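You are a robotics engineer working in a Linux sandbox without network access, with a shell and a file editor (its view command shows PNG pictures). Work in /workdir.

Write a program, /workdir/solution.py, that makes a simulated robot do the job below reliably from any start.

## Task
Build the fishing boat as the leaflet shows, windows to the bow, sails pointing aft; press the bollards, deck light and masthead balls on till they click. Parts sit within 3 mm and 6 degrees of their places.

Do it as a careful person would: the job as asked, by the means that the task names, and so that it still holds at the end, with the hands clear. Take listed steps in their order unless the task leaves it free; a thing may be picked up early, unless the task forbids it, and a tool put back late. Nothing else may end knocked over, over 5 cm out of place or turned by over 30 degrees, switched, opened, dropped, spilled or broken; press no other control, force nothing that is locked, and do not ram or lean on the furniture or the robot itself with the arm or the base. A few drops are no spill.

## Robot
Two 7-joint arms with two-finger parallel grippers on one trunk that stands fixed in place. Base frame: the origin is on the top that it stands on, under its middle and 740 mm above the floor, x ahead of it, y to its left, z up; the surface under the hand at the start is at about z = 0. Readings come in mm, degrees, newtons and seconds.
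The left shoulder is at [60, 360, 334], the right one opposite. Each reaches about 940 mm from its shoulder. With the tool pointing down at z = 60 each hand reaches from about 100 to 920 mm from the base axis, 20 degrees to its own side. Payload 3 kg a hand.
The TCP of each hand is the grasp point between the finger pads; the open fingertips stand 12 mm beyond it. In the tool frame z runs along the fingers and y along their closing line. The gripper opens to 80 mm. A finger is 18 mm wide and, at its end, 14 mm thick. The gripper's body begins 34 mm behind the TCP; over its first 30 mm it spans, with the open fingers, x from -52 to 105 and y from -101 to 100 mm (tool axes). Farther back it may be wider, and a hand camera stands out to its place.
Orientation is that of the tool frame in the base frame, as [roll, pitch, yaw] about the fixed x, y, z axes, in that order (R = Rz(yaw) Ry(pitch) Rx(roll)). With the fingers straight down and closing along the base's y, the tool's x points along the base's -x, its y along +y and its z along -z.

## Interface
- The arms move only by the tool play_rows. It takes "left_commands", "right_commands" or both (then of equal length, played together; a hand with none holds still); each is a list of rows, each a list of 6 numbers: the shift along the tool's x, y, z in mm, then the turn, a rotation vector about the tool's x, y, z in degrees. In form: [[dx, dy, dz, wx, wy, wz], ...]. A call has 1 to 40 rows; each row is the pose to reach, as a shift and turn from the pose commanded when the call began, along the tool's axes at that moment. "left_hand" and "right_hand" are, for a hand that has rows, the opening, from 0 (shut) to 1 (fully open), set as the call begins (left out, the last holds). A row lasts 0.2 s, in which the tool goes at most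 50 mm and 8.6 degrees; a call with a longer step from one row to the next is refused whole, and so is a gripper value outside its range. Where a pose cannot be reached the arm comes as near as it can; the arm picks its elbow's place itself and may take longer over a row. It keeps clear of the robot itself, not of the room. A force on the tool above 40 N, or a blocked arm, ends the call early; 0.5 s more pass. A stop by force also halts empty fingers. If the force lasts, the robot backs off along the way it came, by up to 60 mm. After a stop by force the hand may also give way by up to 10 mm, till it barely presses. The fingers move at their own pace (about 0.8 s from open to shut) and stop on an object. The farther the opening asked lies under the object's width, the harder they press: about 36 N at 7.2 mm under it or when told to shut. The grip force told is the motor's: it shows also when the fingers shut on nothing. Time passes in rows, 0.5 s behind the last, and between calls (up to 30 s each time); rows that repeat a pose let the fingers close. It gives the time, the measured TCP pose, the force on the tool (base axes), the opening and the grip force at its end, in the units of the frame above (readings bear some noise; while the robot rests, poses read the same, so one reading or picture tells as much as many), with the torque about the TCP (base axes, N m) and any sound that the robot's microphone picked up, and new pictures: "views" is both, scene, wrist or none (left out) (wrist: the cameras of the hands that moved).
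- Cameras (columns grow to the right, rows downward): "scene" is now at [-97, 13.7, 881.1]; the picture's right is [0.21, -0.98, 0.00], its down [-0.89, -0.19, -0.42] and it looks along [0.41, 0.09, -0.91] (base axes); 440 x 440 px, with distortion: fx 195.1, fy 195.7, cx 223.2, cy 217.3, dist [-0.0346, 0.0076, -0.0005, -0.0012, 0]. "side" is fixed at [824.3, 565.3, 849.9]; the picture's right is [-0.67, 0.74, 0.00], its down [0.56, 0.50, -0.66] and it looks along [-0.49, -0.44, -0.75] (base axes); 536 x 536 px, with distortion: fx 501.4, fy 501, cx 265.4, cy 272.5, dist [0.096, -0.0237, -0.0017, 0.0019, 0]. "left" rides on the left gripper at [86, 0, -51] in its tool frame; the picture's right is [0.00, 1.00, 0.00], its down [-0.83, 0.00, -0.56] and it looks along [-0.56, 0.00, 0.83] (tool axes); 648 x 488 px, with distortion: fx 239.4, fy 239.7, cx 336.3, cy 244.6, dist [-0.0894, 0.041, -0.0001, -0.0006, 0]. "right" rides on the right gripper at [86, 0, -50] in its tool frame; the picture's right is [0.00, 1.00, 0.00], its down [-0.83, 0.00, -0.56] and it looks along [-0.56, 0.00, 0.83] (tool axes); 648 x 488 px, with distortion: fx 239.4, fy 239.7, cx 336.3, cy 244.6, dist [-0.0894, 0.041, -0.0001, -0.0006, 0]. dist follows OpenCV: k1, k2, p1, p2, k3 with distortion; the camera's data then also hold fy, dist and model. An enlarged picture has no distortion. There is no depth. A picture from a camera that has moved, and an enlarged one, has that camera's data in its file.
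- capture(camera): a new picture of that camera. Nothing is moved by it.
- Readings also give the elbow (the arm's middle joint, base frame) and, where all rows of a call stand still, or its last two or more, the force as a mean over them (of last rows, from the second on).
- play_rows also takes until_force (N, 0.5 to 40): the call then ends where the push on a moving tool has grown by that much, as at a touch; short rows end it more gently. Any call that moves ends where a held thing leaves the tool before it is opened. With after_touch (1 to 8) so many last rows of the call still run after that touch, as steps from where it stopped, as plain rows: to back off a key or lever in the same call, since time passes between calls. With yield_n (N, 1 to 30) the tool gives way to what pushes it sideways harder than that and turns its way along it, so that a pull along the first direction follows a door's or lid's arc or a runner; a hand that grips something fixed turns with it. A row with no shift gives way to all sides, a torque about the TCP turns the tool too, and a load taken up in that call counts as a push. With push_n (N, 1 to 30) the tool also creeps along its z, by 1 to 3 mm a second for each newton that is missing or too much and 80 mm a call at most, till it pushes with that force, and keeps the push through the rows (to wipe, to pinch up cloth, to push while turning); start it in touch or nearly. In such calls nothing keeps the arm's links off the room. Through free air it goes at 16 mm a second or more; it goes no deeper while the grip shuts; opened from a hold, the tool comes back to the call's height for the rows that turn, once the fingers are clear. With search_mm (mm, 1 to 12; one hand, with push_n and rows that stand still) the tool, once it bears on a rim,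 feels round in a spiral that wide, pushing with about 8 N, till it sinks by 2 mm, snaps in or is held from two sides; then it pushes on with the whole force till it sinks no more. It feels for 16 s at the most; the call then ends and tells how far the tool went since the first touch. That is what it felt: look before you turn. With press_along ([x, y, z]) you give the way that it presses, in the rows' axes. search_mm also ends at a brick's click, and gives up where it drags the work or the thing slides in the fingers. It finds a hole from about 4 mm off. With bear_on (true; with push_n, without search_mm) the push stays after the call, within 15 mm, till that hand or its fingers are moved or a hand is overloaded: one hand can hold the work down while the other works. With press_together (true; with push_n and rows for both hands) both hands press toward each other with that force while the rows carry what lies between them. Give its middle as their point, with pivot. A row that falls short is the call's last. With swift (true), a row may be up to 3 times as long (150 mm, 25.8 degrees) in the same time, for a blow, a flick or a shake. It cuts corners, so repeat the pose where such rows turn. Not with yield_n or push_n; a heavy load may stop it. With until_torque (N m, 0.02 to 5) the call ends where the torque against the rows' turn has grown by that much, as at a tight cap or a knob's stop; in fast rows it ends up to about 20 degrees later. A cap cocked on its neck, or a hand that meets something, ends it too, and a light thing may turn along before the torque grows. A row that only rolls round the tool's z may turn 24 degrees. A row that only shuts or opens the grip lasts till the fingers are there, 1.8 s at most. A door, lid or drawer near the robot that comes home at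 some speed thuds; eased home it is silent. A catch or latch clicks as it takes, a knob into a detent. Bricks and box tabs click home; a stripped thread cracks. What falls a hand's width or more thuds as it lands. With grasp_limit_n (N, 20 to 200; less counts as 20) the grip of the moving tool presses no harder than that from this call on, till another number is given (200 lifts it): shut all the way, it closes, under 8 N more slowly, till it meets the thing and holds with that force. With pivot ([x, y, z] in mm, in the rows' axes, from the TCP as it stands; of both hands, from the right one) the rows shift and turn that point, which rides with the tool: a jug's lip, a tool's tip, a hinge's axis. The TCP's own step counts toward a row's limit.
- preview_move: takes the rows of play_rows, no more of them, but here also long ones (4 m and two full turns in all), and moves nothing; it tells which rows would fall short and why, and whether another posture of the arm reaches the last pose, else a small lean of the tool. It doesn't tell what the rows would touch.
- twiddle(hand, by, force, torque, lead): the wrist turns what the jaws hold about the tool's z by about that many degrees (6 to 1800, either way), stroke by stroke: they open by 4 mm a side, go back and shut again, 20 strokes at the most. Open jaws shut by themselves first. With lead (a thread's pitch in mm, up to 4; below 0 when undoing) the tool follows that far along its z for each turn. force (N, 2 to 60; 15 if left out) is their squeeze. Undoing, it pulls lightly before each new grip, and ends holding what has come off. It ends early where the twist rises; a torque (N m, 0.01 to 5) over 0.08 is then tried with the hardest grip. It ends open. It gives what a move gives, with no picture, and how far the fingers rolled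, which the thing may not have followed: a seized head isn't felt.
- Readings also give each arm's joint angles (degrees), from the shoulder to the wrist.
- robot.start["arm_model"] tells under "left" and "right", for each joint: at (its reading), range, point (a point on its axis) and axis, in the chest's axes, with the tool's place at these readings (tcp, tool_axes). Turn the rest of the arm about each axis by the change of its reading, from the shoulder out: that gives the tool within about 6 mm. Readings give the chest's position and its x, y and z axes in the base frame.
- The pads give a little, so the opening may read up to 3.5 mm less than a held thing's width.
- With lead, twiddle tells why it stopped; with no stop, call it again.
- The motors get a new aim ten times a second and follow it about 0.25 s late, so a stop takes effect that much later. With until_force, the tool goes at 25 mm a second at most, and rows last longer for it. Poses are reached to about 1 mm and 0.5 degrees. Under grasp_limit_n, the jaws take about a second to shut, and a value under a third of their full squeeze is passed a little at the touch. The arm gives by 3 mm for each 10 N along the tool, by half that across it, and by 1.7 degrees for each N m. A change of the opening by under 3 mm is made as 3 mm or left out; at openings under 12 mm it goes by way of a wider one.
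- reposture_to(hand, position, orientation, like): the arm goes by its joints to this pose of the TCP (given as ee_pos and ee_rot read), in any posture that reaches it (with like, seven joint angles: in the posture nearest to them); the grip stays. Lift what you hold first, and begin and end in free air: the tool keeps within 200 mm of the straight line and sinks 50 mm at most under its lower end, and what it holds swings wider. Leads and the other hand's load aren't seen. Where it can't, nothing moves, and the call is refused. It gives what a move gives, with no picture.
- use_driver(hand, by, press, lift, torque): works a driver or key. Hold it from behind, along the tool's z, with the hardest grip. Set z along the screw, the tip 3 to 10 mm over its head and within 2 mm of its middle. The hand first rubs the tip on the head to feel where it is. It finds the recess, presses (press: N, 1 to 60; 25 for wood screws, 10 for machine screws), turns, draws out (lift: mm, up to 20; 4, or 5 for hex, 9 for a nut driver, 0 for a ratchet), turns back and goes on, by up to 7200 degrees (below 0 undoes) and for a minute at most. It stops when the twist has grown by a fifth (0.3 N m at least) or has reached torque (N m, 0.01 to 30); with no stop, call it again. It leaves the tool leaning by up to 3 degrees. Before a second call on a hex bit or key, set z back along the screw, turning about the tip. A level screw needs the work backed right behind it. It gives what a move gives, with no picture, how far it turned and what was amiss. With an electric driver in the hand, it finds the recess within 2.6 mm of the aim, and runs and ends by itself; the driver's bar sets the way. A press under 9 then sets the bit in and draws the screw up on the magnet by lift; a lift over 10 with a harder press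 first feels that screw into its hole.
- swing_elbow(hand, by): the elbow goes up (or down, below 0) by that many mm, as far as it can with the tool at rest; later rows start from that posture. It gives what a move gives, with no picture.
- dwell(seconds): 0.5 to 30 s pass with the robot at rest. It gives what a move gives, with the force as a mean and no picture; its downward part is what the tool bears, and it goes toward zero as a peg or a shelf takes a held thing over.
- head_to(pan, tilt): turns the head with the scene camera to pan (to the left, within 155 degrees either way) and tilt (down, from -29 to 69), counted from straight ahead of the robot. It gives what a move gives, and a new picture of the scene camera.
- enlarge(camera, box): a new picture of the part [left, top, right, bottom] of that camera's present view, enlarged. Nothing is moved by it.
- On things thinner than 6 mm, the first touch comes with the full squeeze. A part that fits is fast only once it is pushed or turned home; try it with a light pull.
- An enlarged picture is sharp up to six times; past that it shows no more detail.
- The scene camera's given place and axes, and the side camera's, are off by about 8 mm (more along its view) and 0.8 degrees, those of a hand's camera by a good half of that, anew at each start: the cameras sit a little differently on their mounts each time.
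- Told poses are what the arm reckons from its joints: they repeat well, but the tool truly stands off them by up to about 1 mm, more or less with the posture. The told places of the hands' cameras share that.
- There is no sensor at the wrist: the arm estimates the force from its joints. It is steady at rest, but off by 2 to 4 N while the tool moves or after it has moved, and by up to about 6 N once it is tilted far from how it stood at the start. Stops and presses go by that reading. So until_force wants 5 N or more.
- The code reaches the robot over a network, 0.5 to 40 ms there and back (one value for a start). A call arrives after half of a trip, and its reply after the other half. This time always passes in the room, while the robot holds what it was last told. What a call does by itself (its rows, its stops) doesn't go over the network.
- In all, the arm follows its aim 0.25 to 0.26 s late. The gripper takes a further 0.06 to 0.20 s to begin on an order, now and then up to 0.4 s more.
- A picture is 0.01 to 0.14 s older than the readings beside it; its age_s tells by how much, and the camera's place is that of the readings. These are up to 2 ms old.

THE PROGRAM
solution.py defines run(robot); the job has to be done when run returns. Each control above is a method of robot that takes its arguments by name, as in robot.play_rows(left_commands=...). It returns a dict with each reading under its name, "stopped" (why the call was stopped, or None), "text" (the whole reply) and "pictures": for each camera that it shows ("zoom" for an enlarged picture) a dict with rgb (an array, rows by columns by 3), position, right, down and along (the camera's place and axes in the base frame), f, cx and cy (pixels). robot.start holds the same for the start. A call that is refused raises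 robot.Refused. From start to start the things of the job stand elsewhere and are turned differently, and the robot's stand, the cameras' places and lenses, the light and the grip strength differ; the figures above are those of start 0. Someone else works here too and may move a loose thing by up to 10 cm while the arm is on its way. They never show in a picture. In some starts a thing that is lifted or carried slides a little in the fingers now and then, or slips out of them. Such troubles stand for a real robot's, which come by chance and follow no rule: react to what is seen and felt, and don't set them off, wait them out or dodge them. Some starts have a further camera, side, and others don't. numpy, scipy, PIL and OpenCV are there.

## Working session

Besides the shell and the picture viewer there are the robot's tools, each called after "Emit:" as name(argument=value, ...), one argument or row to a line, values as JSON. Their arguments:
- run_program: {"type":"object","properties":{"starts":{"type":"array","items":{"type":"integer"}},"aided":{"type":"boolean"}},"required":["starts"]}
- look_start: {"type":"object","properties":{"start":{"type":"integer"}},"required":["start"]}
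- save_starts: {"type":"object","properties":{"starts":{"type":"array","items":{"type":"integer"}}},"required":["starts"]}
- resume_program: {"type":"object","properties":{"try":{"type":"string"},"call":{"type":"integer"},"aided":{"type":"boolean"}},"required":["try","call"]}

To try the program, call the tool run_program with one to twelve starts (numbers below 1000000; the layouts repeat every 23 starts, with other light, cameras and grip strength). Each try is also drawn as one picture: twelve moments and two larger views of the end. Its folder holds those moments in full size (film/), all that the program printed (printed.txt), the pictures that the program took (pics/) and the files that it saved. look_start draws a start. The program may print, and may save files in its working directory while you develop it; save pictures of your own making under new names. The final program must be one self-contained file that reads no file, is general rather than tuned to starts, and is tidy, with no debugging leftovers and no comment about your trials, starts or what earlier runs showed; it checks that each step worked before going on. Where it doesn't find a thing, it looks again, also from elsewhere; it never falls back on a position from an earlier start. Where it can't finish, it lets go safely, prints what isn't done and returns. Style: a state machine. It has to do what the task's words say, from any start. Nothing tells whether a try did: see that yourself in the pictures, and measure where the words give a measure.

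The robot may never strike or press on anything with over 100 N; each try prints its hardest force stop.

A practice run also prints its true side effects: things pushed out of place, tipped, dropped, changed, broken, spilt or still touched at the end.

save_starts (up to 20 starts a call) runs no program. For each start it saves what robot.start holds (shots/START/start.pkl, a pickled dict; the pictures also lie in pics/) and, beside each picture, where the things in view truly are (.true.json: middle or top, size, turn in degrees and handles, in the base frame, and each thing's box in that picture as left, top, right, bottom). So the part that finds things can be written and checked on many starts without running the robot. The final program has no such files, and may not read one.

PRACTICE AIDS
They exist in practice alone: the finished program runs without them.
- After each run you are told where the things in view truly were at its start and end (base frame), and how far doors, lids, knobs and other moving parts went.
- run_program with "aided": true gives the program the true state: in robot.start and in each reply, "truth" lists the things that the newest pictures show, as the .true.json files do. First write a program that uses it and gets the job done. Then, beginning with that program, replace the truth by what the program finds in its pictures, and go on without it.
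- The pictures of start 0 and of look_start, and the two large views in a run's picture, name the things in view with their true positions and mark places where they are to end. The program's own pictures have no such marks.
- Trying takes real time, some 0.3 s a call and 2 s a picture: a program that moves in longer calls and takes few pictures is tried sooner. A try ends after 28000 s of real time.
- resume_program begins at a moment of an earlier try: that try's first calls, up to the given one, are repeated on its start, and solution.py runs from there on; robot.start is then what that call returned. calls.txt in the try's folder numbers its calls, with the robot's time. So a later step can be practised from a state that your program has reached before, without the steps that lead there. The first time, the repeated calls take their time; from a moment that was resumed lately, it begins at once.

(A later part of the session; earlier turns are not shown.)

View /workdir/v/a.png

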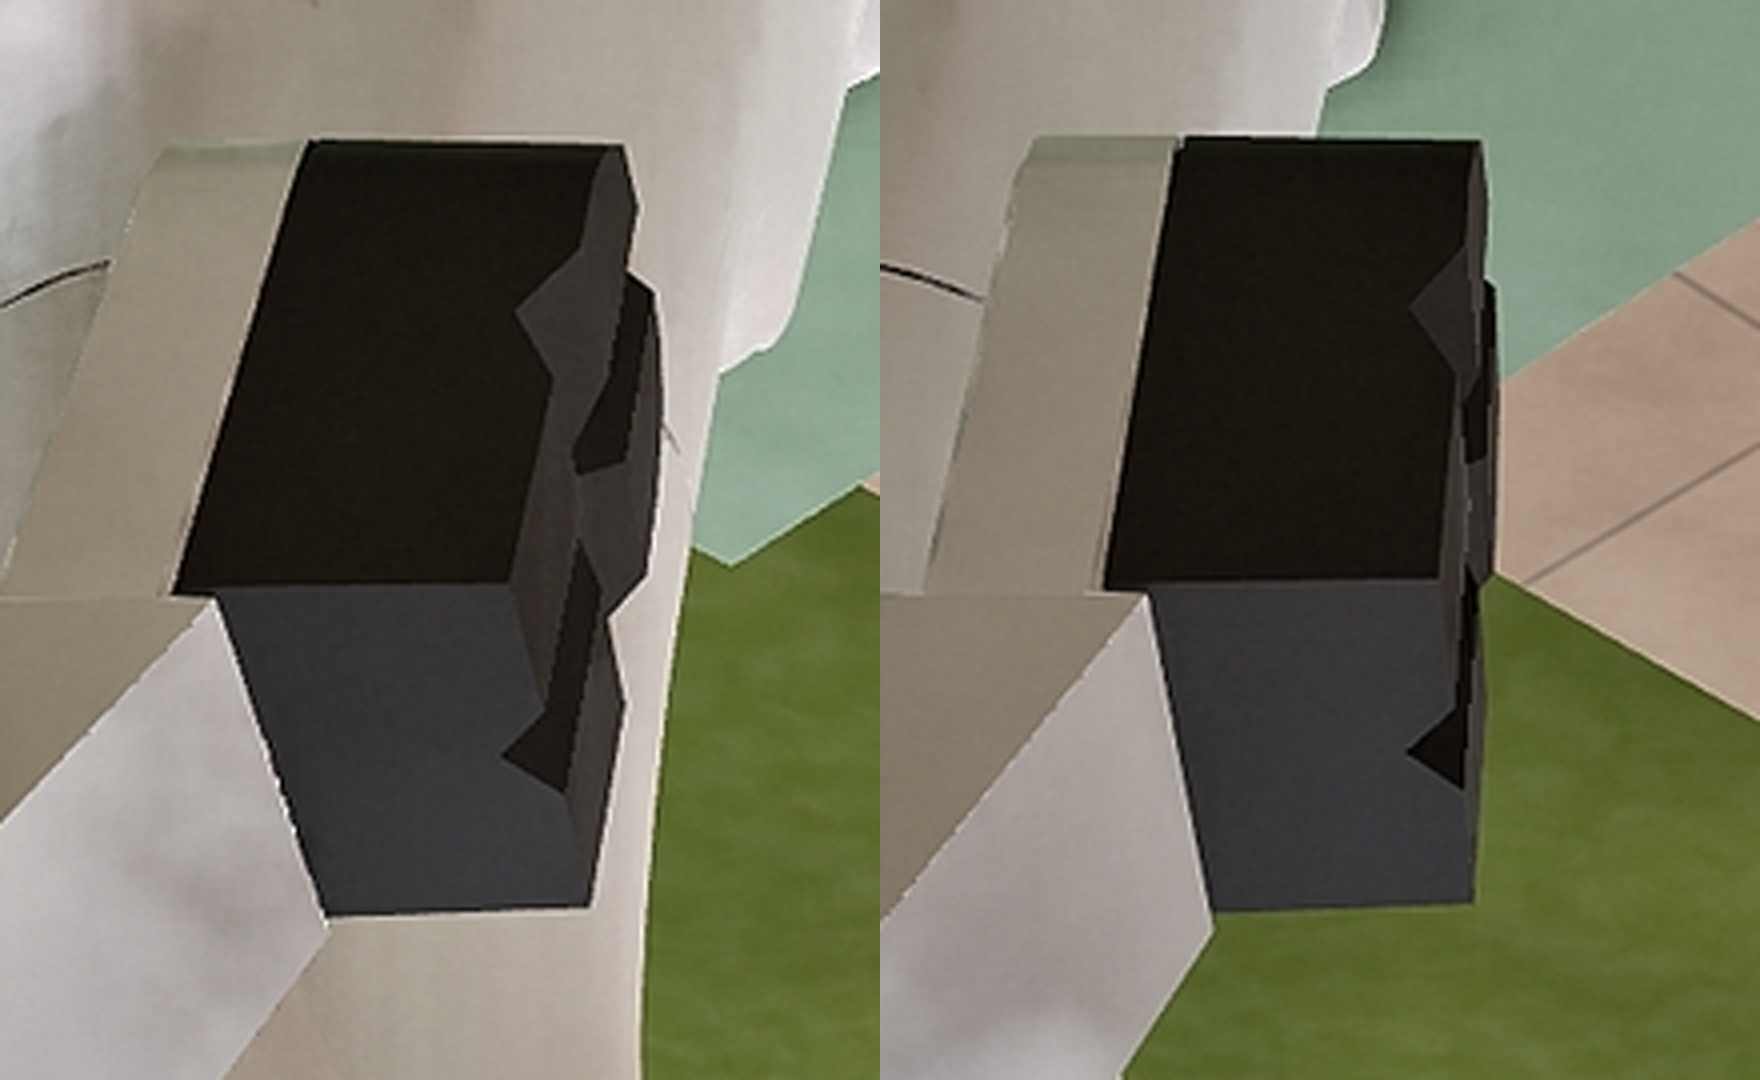

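```bash
cd /workdir/dev; cat > g_fing.py <<'E'
from geo import *
R='/workdir/runs/008_start0/'
ds=[load(R+n) for n in('f80','f40','f15')]; ops=[80,40,15]
views=[];
for d,o in zip(ds,ops):
    for s in (1,-1):
        v=View(d,nudge(CAL0)); T=frame(d['p'],rotation=d['R'])
        v.pose=frame([0,0,0],0 if s>0 else 180)@frame([0,-s*o/2,0])@inverse(T)@v.pose; v.s=s; views.append(v)
def build(p):
    w,z0,z1,c=p['w'],p['z0'],p['z1'],p['c']
    side=[(w,z0),(w,z1-c),(w-.3*c,z1-.3*c),(w-c,z1)]; poly=side+[(-x,z) for x,z in side[::-1]]
    sl=np.array([rectangle(18,7.3,z0,0,10.65),rectangle(21,13.7,-22.4,0,17.65),rectangle(21,13.7,-35,0,17.65)])
    return Shape([plate(poly,p['y0'],p['y1'])],[],[plate(poly,p['y1'],13),sl],.5)
out=[]
for s in (1,-1):
    vs=[v for v in views if v.s==s]
    par=dict(w=8.8,z0=-5.4,z1=11.5,c=3,y0=0,y1=8.2)
    sh,P=learn(vs,build,par,['w','z0','z1','y1'],frame([0,.35*s,0]),[1,1,0,.1,0,.3],widths=(8,6,4,3,2,2),each=.05)
    out+=[draw(v,[(sh,p)]) for v,p in zip(vs,P)]
mont(out,'/workdir/v/a.png',3)
print(inverse(frame(ds[0]['p'],rotation=ds[0]['R']))@View(ds[0]).told)
E
python3 g_fing.py
```

```text
w=8.82(0.07) z0=-5.06(0.15) z1=11.81(0.20) y1=9.54(0.05) | pose [0.15 0.33 0.  ] [ 0.   -0.   -0.13] share 0.80
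w=8.81(0.07) z0=-5.13(0.15) z1=11.57(0.21) y1=9.45(0.06) | pose [-0.3  -0.31  0.  ] [-0.01  0.    0.05] share 0.75
[[ 3.32980894e-04 -8.27267276e-01 -5.61808457e-01  8.66778762e+01]
 [ 9.99999829e-01  5.67776739e-06  5.84334040e-04 -6.28813166e-01]
 [-4.80210612e-04 -5.61808556e-01  8.27267137e-01 -5.02967233e+01]
 [ 0.00000000e+00  0.00000000e+00  0.00000000e+00  1.00000000e+00]]
```

View /workdir/v/a.png

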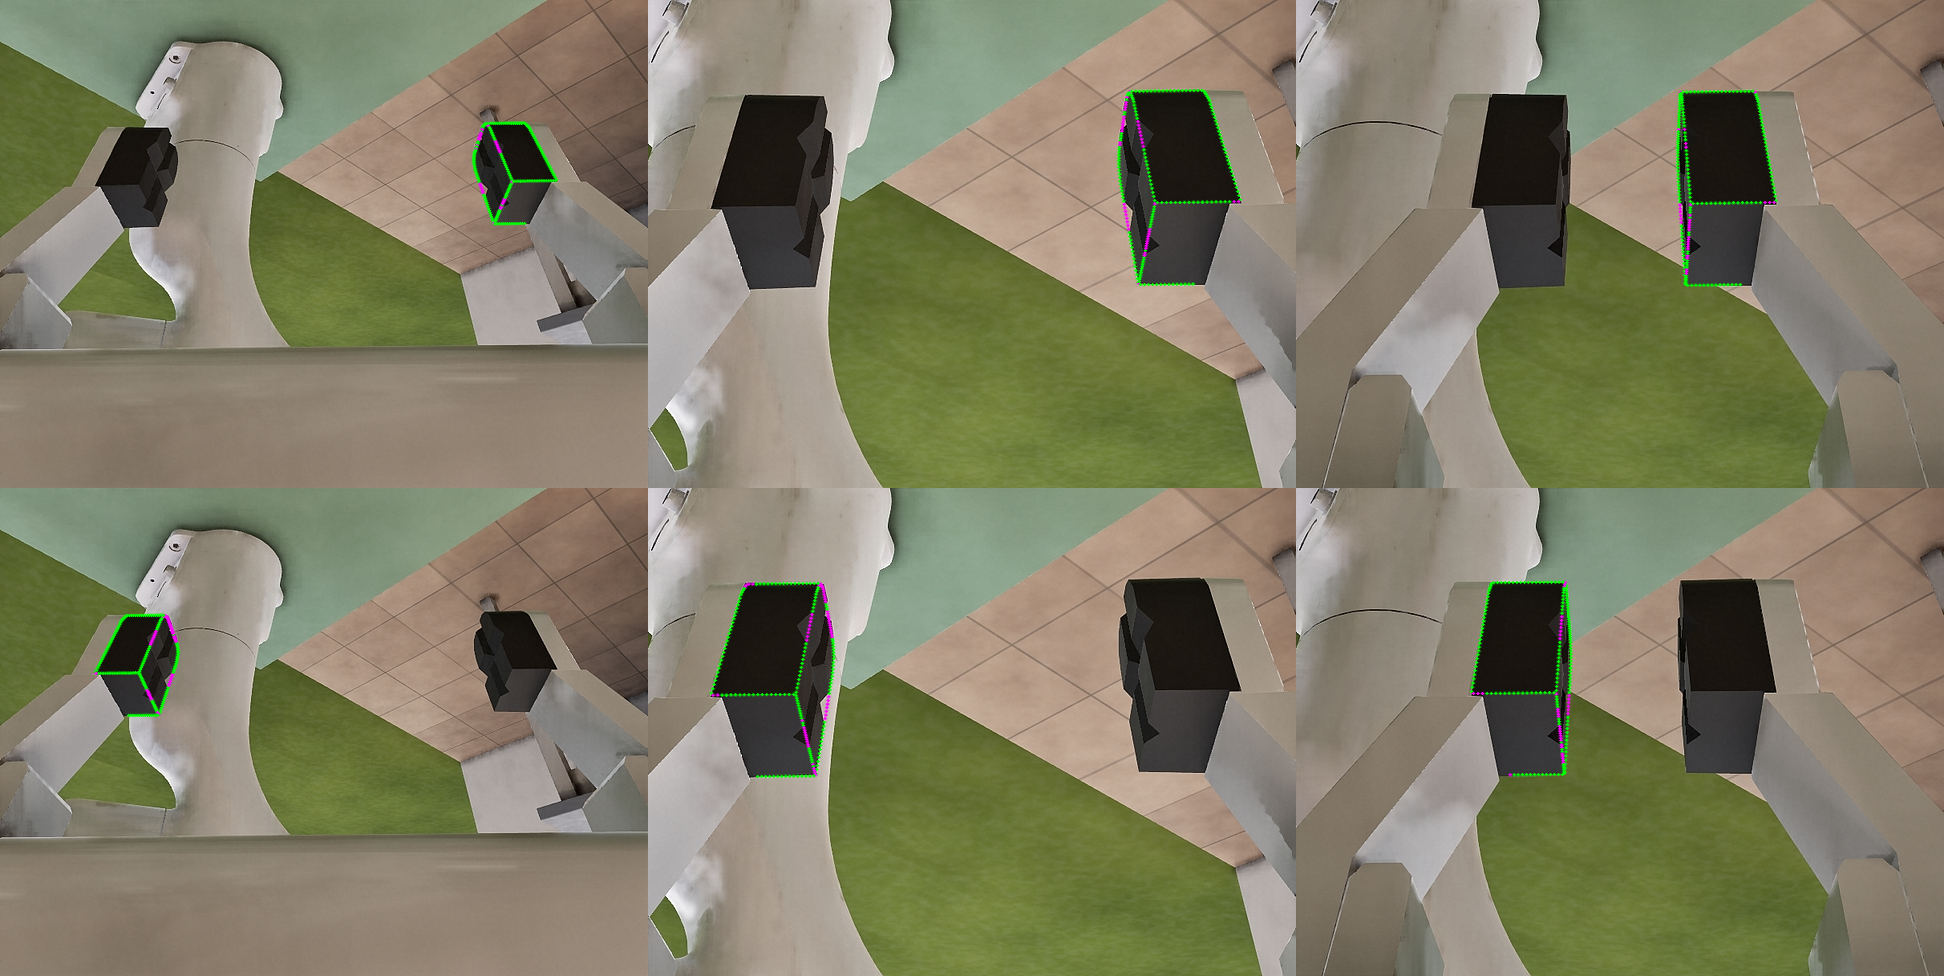

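```bash
cd /workdir; cat > src/d_kit.py <<'E'

# ---------------------------------------------------------------- the kit, and the leaflet's steps
# A part's own axes: z up from its underside, x towards the bow once it is fitted.

DECK = 62.0
DECK_WIDTHS = [(-180.8, 41.2), (-160, 44.9), (-140, 48.05), (-120, 50.55), (-100, 52.65), (-80, 54.3), (-60, 55.4),
               (-40, 56.1), (-20, 56.45), (0, 56.5), (20, 56.2), (40, 55.2), (60, 53.35), (80, 50.3), (100, 45.5),
               (120, 38.75), (140, 29.8), (160, 18.1), (170, 11.2), (182.6, 1.5)]
DECK_EDGE = np.array(DECK_WIDTHS + [(x, -y) for x, y in DECK_WIDTHS[::-1]])
RAIL_EDGE = DECK_EDGE * [1.009, 1.0] + np.sign(DECK_EDGE) * [0.0, 1.8]
FORE_MAST, AFT_MAST, WINCH_PEG, HOLD, SQUARE_POST, ROUND_POST, STERN_PEGS = 102.6, -135.6, 140.6, 31.6, -43, -90, -164.6
RACK_TOP = 12.0


def peg(radius, bottom, top, x=0.0, y=0.0):
    return lathe([(radius, bottom), (radius, top - 0.9), (radius - 0.9, top)], x, y)


def hull_shape():
    solids = [lathe([(10.5, DECK), (10.5, 85)], FORE_MAST), lathe([(10.5, DECK), (10.5, 97)], AFT_MAST),
              peg(4, DECK, 80, WINCH_PEG), peg(4, DECK, 120, ROUND_POST), block(8, 8, DECK, 126, SQUARE_POST),
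              peg(2.95, 126, 136, SQUARE_POST), peg(3, DECK, 71, STERN_PEGS, 26), peg(3, DECK, 71, STERN_PEGS, -26),
              block(79.6, 54, DECK, 69.5, HOLD)]
    marks = [circle(5.4, 85, FORE_MAST), circle(5.4, 97, AFT_MAST), prism(DECK_EDGE, 0, DECK)[1],
             prism(RAIL_EDGE, 0, DECK)[1], *(rectangle(34.4, 46.5, 69.5, HOLD + x) for x in (19, -19))]
    return Shape(solids, marks, [prism(RAIL_EDGE, 0, DECK), block(230, 110, 0, 10)])


def rack_shape():
    sockets = [lathe([(11, RACK_TOP), (11, 37)], x, 35) for x in (75, -75)]
    pegs = [lathe([(4.5, RACK_TOP), (4.5, 62)], x, -35) for x in (75, -40)]
    return Shape([block(210, 119.4, 0, RACK_TOP - 0.6), *sockets], plain=pegs, step=2)


def wheelhouse_shape():
    sides = [rectangle(15.6, 13, y, 9, 20)[:, [0, 2, 1]] for y in (23, -23)]
    front = [rectangle(11.5, 13, 20, y, 20)[:, [2, 0, 1]] for y in (-13.6, 0, 13.6)]
    return Shape([block(40, 46, 0, 32)], [rectangle(8.9, 8.9, 32), *sides, *front])


def sail_shape(height, foot, head):
    web = plate([(-7, 6), (-foot, 7), (-head[0], head[1]), (-7, height - 2)], -1.5, 1.5)
    return Shape([lathe([(8, 0), (8, height)]), web], [circle(5.45, height)])


@dataclass(eq=False)
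class Kind:
    """What parts of one make share."""

    shape: Shape
    colours: tuple = ()
    period: float = 0.0             # a turn that leaves it looking the same; 0: it is round
    widths: tuple = ()              # between the fingers when they close along its y and, if they can, its x
    holds: tuple = ()               # heights at which to grip it, the best first
    grippable: tuple = (0, 0)       # the heights between which the pads find a hold
    offsets: tuple = (0,)           # how far from its middle it may be gripped
    clicks: bool = False


def lamp(colour):
    return Kind(Shape([lathe([(6.5, 0), (6.5, 12), (4.6, 15.6), (1.5, 17)])], step=0.6), (colour,),
                widths=(13,), holds=(10.5,), grippable=(0, 12))


def fish_load(colour):
    return Kind(Shape([block(32, 44, 0, 24)], [rectangle(28.6, 40.6, 24)]), (colour, "white"), 180,
                (44, 32), (19, 22), (0, 24), (0, 6, -6))


HULL = Kind(hull_shape(), ("wood",), 360)
RACK = Kind(rack_shape(), ("brown",), 360)
LEAFLET = Kind(Shape([plate([(0, 0), (153, 262), (156, 260), (4, 0)], -213, 213)],
                     plain=[plate([(4, 0), (156, 260), (200, 0)], -213, 213)], step=4, grain=6), ("white",), 360)
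WINCH = Kind(Shape([lathe([(11, 0), (11, 3)]), lathe([(10.5, 3), (10.5, 19)]), lathe([(11, 19), (11, 22)])],
                   [circle(5.15, 22)]), ("moss",), widths=(22,), holds=(13, 16), grippable=(0, 22))
BOLLARD = Kind(Shape([lathe([(6.1, 0), (6.2, 8), (7.5, 16), (0.5, 18)])], step=0.6), ("black",),
               widths=(15,), holds=(11, 13), grippable=(0, 16), clicks=True)
DECKHOUSE = Kind(Shape([block(90, 54, 0, 26)], [rectangle(9, 9, 26, x) for x in (23.5, -23.5)]), ("white",), 180,
                 (54,), (20, 25), (0, 26), (8, -8, 0, 16, -16))
SMOKESTACK = Kind(Shape([lathe([(12.5, 0), (12.5, 46)]), lathe([(12.75, 27.5), (12.75, 37.6)])], [circle(4.8, 46)]),
                  ("black", "white"), widths=(25,), holds=(34, 40), grippable=(0, 46))
WHEELHOUSE = Kind(wheelhouse_shape(), ("yellow",), 360, (46, 40), (22, 28), (0, 32), (0, 8, -8))
ROOF = Kind(Shape([block(46, 58, 0, 8), peg(2.5, 8, 15, 0, 20.5), peg(2.5, 8, 15, 0, -20.5)], [rectangle(8.9, 8.9, 8)]),
            ("red",), 180, (58, 46), (9,), (0, 8), (0, 8, -8))
DECK_LIGHT = Kind(Shape([lathe([(8, 0), (8, 15), (5.2, 19.1), (1.5, 20)])], [circle(4, 0)], step=0.6), ("gold",),
                  widths=(16,), holds=(11, 13), grippable=(0, 15), clicks=True)
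MAST = Kind(Shape([lathe([(5, 0), (5, 130)]), peg(2.9, 130, 140)]), ("wood",),
            widths=(10,), holds=(112, 122), grippable=(0, 130))
COLLAR = Kind(Shape([peg(9.5, 0, 16)], [circle(6.3, 16)], step=0.6), ("gold",),
              widths=(19,), holds=(10,), grippable=(0, 16))
ORANGE_SAIL = Kind(sail_shape(85, 78, (43, 71)), ("orange",), 360, (16,), (76, 82), (0, 85))
WHITE_SAIL = Kind(sail_shape(72, 56, (31, 59.5)), ("white",), 360, (16,), (66, 72), (0, 72))
BALL = Kind(Shape([lathe([(7.4, 0), (7.4, 10.4), (5.7, 14.2), (2, 16.5)])], step=0.6), ("blue",),
            widths=(15,), holds=(10,), grippable=(0, 11), clicks=True)


@dataclass(eq=False)
class Step:
    """A part and its seat on the hull."""

    name: str
    kind: Kind
    seat: tuple                     # (x, y, z) of the part's underside, in the hull's axes
    slide: float                    # how far above its seat it meets the peg or socket
    racked: tuple = None            # where on the rack it is kept, for those that are
    early: float = 0.0              # how far above its seat it may be let go, to slide down by itself


STEPS = [
    Step("winch drum", WINCH, (WINCH_PEG, 0, DECK), 18),
    Step("port bollard", BOLLARD, (STERN_PEGS, 26, DECK), 9),
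    Step("starboard bollard", BOLLARD, (STERN_PEGS, -26, DECK), 9),
    Step("orange fish load", fish_load("orange"), (HOLD + 19, 0, DECK), 7.5),
    Step("teal fish load", fish_load("teal"), (HOLD - 19, 0, DECK), 7.5),
    Step("deckhouse", DECKHOUSE, ((SQUARE_POST + ROUND_POST) / 2, 0, DECK), 74),
    Step("smokestack", SMOKESTACK, (ROUND_POST, 0, 88), 32),
    Step("wheelhouse", WHEELHOUSE, (SQUARE_POST, 0, 88), 48),
    Step("cabin roof", ROOF, (SQUARE_POST, 0, 120), 16),
    Step("deck light", DECK_LIGHT, (SQUARE_POST, 0, 128), 8),
    Step("red side lamp", lamp("red"), (SQUARE_POST, 20.5, 128), 7),
    Step("green side lamp", lamp("green"), (SQUARE_POST, -20.5, 128), 7),
    Step("fore mast", MAST, (FORE_MAST, 0, DECK), 23, (75, 35, RACK_TOP)),
    Step("aft mast", MAST, (AFT_MAST, 0, DECK), 35, (-75, 35, RACK_TOP)),
    Step("mast collar", COLLAR, (FORE_MAST, 0, 85), 117, early=72),
    Step("orange sail", ORANGE_SAIL, (FORE_MAST, 0, 101), 101, (75, -35, RACK_TOP)),
    Step("white sail", WHITE_SAIL, (AFT_MAST, 0, 97), 105, (-40, -35, RACK_TOP), early=4),
    Step("fore masthead ball", BALL, (FORE_MAST, 0, 192), 10),
    Step("aft masthead ball", BALL, (AFT_MAST, 0, 192), 10),
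]
E
python3 - <<'E'
s=open('/workdir/src/e_arm.py').read()
s=s.replace('''CAMERA_PLACE = np.array([86.0, 0.0, -51.0])
CAMERA_ANGLE = 34.0
FINGERS_DOWN = np.diag([-1.0, 1.0, -1.0])
''','''FINGERS_DOWN = np.diag([-1.0, 1.0, -1.0])
CAMERA_MOUNT = frame([86, 0, -51], rotation=spin([0, -34, 0]) @ spin([0, 0, 90]))
TOOL = 6
FINGERTIP = 12.0

# The right arm as rods of spheres: link, the rod's two ends in that link's axes, radius, room that it must keep.
ARM_RODS = [
    (0, (0, 0, -190), (0, 0, -120), 60, 0), (0, (0, -10, -80), (0, -78, 0), 58, 0),
    (1, (0, 78, 0), (0, 10, 80), 58, 0), (1, (0, 0, 120), (0, 0, 190), 58, 8),
    (2, (0, 0, 215), (35, 20, 270), 58, 10), (2, (82, 20, 316), (82, 62, 316), 56, 10),
    (3, (0, -20, 0), (0, -62, 0), 56, 10), (3, (-40, -25, 45), (-82, 0, 100), 58, 10),
    (4, (0, 0, -250), (0, 10, -210), 58, 10), (4, (0, 50, -185), (0, 55, -175), 45, 10),
    (4, (0, 76, -150), (0, 94, -45), 34, 10), (4, (0, 45, 0), (0, 82, 0), 50, 10),
    (5, (0, 0, 0), (-45, 0, 0), 50, 8), (5, (-88, 0, -42), (-88, 0, 25), 47, 8),
    (6, (0, 0, -145), (0, 0, -130), 46, 6), (6, (0, 50, -122), (0, 70, -118), 20, 4),
    (6, (-12, -40, -127), (-9, -66, -123), 24, 6), (6, (12, -40, -127), (9, -66, -123), 24, 6),
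    (6, (0, -80, -98), (0, 80, -98), 23, 3), (6, (0, -81, -76), (0, 81, -76), 23, 3),
    (6, (0, -82, -55), (0, 82, -55), 21, 2), (6, (-10, -93, -42), (-10, 93, -42), 8, 2),
    (6, (10, -93, -42), (10, 93, -42), 8, 2), (6, (-42, -10, -50), (-42, 10, -50), 12, 2),
    (6, (-40, 0, -60), (-40, 0, -72), 18, 2), (6, (35, 0, -97), (72, 0, -70), 10, 4),
    (6, (87, -4, -55), (87, 4, -55), 21, 4),
]
# One finger's spheres (x, y from the pad's face, z, radius).
FINGER_SPHERES = np.array([(x, y, z, 3) for x in (-6, 0, 6) for y in (3, 11) for z in (-3, 3, 9)]
                          + [(x, y, z, 6.5) for x in (-4, 4) for y, z in ((12, -9), (16, -16), (19, -23), (19, -30))])


def finger_shape():
    """One finger as its camera sees it, the pad's face at y = 0."""
    side = [(8.8, -5.1), (8.8, 8.7), (7.9, 10.8), (5.8, 11.7)]
    outline = side + [(-x, z) for x, z in side[::-1]]
    stem = np.array([rectangle(18, 7.3, -5.1, 0, 11.9), rectangle(21, 13.7, -22.4, 0, 18.9),
                     rectangle(21, 13.7, -35, 0, 18.9)])
    return Shape([plate(outline, 0, 9.5)], plain=[plate(outline, 9.5, 14.3), stem], step=0.5)


FINGER = finger_shape()
PALM = Shape(plain=[block(40, 202, -120, -34)])


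def finger_poses(opening):
    return [frame(yaw=yaw) @ frame([0, opening / 2, 0]) for yaw in (0, 180)]
''')
s=s.replace('''        self.low, self.high = np.array(model["range"], float).T
''','''        self.low, self.high = np.array(model["range"], float).T
        self.spheres = np.array([
            (link, *(centre * [1, self.side, 1]), radius, room) for link, a, b, radius, room in ARM_RODS
            for centre in np.linspace(a, b, 1 + math.ceil(math.dist(a, b) / (0.9 * radius)))])

    def hand_spheres(self, opening):
        """Rows of (link, x, y, z, radius, room to keep) for the hand with its fingers."""
        fingers = [np.c_[np.full(len(FINGER_SPHERES), TOOL), carry(pose, FINGER_SPHERES[:, :3]),
                         FINGER_SPHERES[:, 3], np.ones(len(FINGER_SPHERES))] for pose in finger_poses(opening)]
        return np.concatenate([self.spheres[self.spheres[:, 0] == TOOL], *fingers])

    def body_spheres(self, opening):
        return np.concatenate([self.spheres[self.spheres[:, 0] < TOOL], self.hand_spheres(opening)])

    def centres(self, q, spheres):
        """Where the spheres are (n, spheres, 3) in the postures q."""
        axes, origins = self.links(q)
        out = np.empty((len(axes), len(spheres), 3))
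        for k in range(7):
            own = spheres[:, 0] == k
            out[:, own] = spheres[own, 1:4] @ axes[:, k].transpose(0, 2, 1) + origins[:, k, None]
        return out
''')
open('/workdir/src/e_arm.py','w').write(s)
E
cat > src/f_world.py <<'E'

# ---------------------------------------------------------------- what stands in the arms' way

TRAVEL_ROOM = 20.0                                      # kept free round a travelling arm
LEVERS = np.array([11, 11, 8, 9, 4, 4, 1.8])            # about how many mm a degree of each joint moves the hand


@dataclass(eq=False)
class Thing:
    """Something in the scene. `local` is its pose on its parent, or None while its place is unknown."""

    kind: Kind
    local: np.ndarray = None
    parent: "Thing" = None

    @property
    def shape(self):
        return self.kind.shape

    @property
    def pose(self):
        if self.parent is None or self.local is None:
            return self.local
        return None if self.parent.pose is None else self.parent.pose @ self.local

    def put(self, pose, parent=None):
        self.local, self.parent = pose if parent is None else inverse(parent.pose) @ pose, parent


def fixture(solids, pose=np.eye(4)):
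    return Thing(Kind(Shape(plain=solids, grain=5)), pose)


def separation(a, a_radii, b, b_radii):
    """The gaps (n, i, j) between two sets of spheres whose centres are (n, i, 3) and (n or 1, j, 3)."""
    squares = np.sum(a ** 2, -1)[:, :, None] + np.sum(b ** 2, -1)[:, None] - 2 * a @ b.transpose(0, 2, 1)
    return np.sqrt(np.maximum(squares, 0)) - a_radii[:, None] - b_radii


class World:
    """The robot, the room and the things on the table, as far as they are known."""

    def __init__(self, start):
        self.arms = [Arm(name, start) for name in ("right", "left")]
        self.postures, self.openings = {}, {}
        head = np.asarray(start["pictures"]["scene"]["position"], float)
        post = np.array([circle(22, 100, count=12), circle(40, head[2], head[0], head[1], count=12)])
        self.bases = {arm: fixture([lathe([(74, 0), (70, 70), (58, 140)]), block(165, 194, 0, 20, -72),
                                    block(150, 150, 0, 85, -55)], frame(arm.shoulder * [1, 1, 0])) for arm in self.arms}
        self.fixtures = [*self.bases.values(),
                         fixture([lathe([(50, 0), (50, 45), (36, 88)]), block(170, 60, 84, 110, -9), post]),
                         fixture([block(160, 160, -80, 80)], frame(head))]
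        self.hull, self.rack, self.leaflet = Thing(HULL), Thing(RACK), Thing(LEAFLET)
        self.parts = {step: Thing(step.kind) for step in STEPS}
        self.clutter = []
        self.table = np.array([[-100.0, -700.0], [800.0, 700.0]])    # its near right and far left corners

    def things(self, skip=()):
        every = [*self.fixtures, *self.clutter, self.hull, self.rack, self.leaflet, *self.parts.values()]
        return [thing for thing in every if thing not in skip and thing.pose is not None]

    def other(self, arm):
        return self.arms[1 - self.arms.index(arm)]

    def on_table(self, points, inset=0.0):
        return np.all((points[..., :2] > self.table[0] + inset) & (points[..., :2] < self.table[1] - inset), -1)

    def hidden(self, eye, points, margin=0.0, skip=()):
        """Which points the things and the arms hide from the eye."""
        hidden = np.zeros(len(points), bool)
        for thing in self.things(skip):
            into = inverse(thing.pose)
            hidden[~hidden] = thing.shape.hides(carry(into, eye), carry(into, points[~hidden]), margin)
        return hidden

    def behind_arms(self, eye, points, arms):
        """Which points those arms, as they stand, hide from the eye."""
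        hidden = np.zeros(len(points), bool)
        for arm in arms:
            spheres = arm.body_spheres(self.openings[arm])
            to = arm.centres(self.postures[arm], spheres)[0] - eye
            outside = np.linalg.norm(to, axis=1) > spheres[:, 4] + 2
            to, radii = to[outside], spheres[outside, 4] + 2
            along = np.clip(unit(points - eye) @ to.T, 0, np.linalg.norm(points - eye, axis=1)[:, None])
            hidden |= np.any(np.sum(to ** 2, 1) - along ** 2 < radii ** 2, 1)
        return hidden

    def room(self, centres, radii, skip=()):
        """The gap from each sphere to the table, the walls at its far and left edges, and the things."""
        points, radii = centres.reshape(-1, 3), np.broadcast_to(radii, centres.shape[:-1]).ravel()
        room = np.minimum(points[:, 2], (self.table[1] - points[:, :2]).min(1))
        reach = radii + TRAVEL_ROOM
        lowest = points[:, 2] - reach
        for thing in self.things(skip):
            pose = thing.pose
            near = np.flatnonzero(lowest < carry(pose, thing.shape.corners)[:, 2].max())
            if len(near):
                found = thing.shape.distance(carry(inverse(pose), points[near]), reach[near])
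                room[near] = np.minimum(room[near], found)
        return np.minimum(room - radii, TRAVEL_ROOM).reshape(centres.shape[:-1])

    def hand_room(self, arm, poses, opening, skip=()):
        """The room that the hand alone has at each of the tool poses; below 0 it would touch."""
        spheres = arm.hand_spheres(opening)
        centres = spheres[:, 1:4] @ poses[:, :3, :3].transpose(0, 2, 1) + poses[:, None, :3, 3]
        return self.room(centres, spheres[:, 4] + spheres[:, 5], skip).min(1)

    def arm_room(self, arm, q, spheres, skip=(), idle=None):
        """The room that the spheres have in each posture, the other arm as it stands or in the posture `idle`."""
        link, radii = spheres[:, 0], spheres[:, 4] + spheres[:, 5]
        centres = arm.centres(q, spheres)
        room = np.full(centres.shape[:2], TRAVEL_ROOM)
        room[:, link > 1] = self.room(centres[:, link > 1], radii[link > 1], skip)
        other = self.other(arm)
        bulk = other.spheres[other.spheres[:, 4] > 15]
        beside = other.centres(self.postures[other] if idle is None else idle, bulk)
        big = (spheres[:, 4] > 6) | (spheres[:, 5] == 0)
        room = np.minimum(room.min(1), separation(centres[:, big], radii[big], beside, bulk[:, 4] + 15).min((1, 2)))
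        upper, fore, hand = link < 3, link == 4, big & (link == TOOL)
        wrist = big & (link > 3) & ((link > 4) | (spheres[:, 3] > -100))
        folds = [(self.table[1, 1] - centres[:, link < 2, 1] - radii[link < 2]).min(1),
                 separation(centres[:, wrist], radii[wrist], centres[:, upper], spheres[upper, 4]).min((1, 2)),
                 separation(centres[:, hand], spheres[hand, 4], centres[:, fore], spheres[fore, 4] - 4).min((1, 2))]
        folds = np.min(folds, 0)
        return np.where(folds < 0, np.minimum(folds, room), room)


def find_route(world, arm, goal, spheres, skip=()):
    """Postures that lead from where the arm stands to the goal, straight in the joints; None if none are found."""
    ends = np.array([world.postures[arm], goal])
    tools = np.array([arm.tool(q) for q in ends])
    end_room = world.arm_room(arm, ends, spheres, skip)
    random = np.random.default_rng(0)

    def passable(q):
        away = np.linalg.norm(arm.links(q)[1][:, TOOL, None] - tools[:, :3, 3], axis=2)
        needed = np.minimum((end_room - 1.5 + 0.15 * away).min(1), TRAVEL_ROOM - 1.5)
        return world.arm_room(arm, q, spheres, skip) >= needed

    def clear(a, b):
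        line = np.linspace(a, b, 3 + int(np.abs(a - b) @ LEVERS / 25))
        return passable(line[2::5]).all() and passable(line).all()

    def detours(count, scatter):
        near = []
        for q, tool in zip(ends, tools):
            moves = random.normal(0, scatter, (count, 3)) + np.linspace(0, 240, count + 1)[1:, None] * UP
            q = np.tile(q, (count, 1))
            for share in (0.25, 0.5, 0.75, 1.0):
                q = arm.follow(q, np.array([shifted(tool, share * move) for move in moves]))
            near.append(q[arm.slack(q) > 2])
        pool = np.concatenate([ends, *near])
        a, b = pool[random.integers(len(pool), size=(2, 2 * count))]
        mixed = a + (b - a) * random.random(a.shape).round(1) + random.normal(0, scatter / 4, a.shape)
        found = np.concatenate([*near, np.clip(mixed, arm.low + 5, arm.high - 5)])
        return found[passable(found)]

    nodes, tried = ends, {}
    for count, scatter in ((0, 0), (5, 0), (12, 40), (20, 80), (30, 120), (40, 160)):
        if count:
            nodes = np.concatenate([nodes, detours(count, scatter)])
        apart = np.abs(nodes[:, None] - nodes)
        cost = 25 + apart.max(2) + apart @ LEVERS / 20
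        for (a, b), usable in tried.items():
            cost[a, b] *= usable
        for _ in range(150):
            before = dijkstra(cost, indices=1, return_predecessors=True)[1]
            if before[0] < 0:
                break
            path = [0]
            while path[-1] != 1:
                path.append(before[path[-1]])
            for a, b in itertools.pairwise(path):
                if (a, b) not in tried:
                    tried[a, b] = tried[b, a] = clear(nodes[a], nodes[b])
                if not tried[a, b]:
                    cost[a, b] = cost[b, a] = 0
                    break
            else:
                return nodes[path[1:]]
    return None
E
```

```text
(no output)
```

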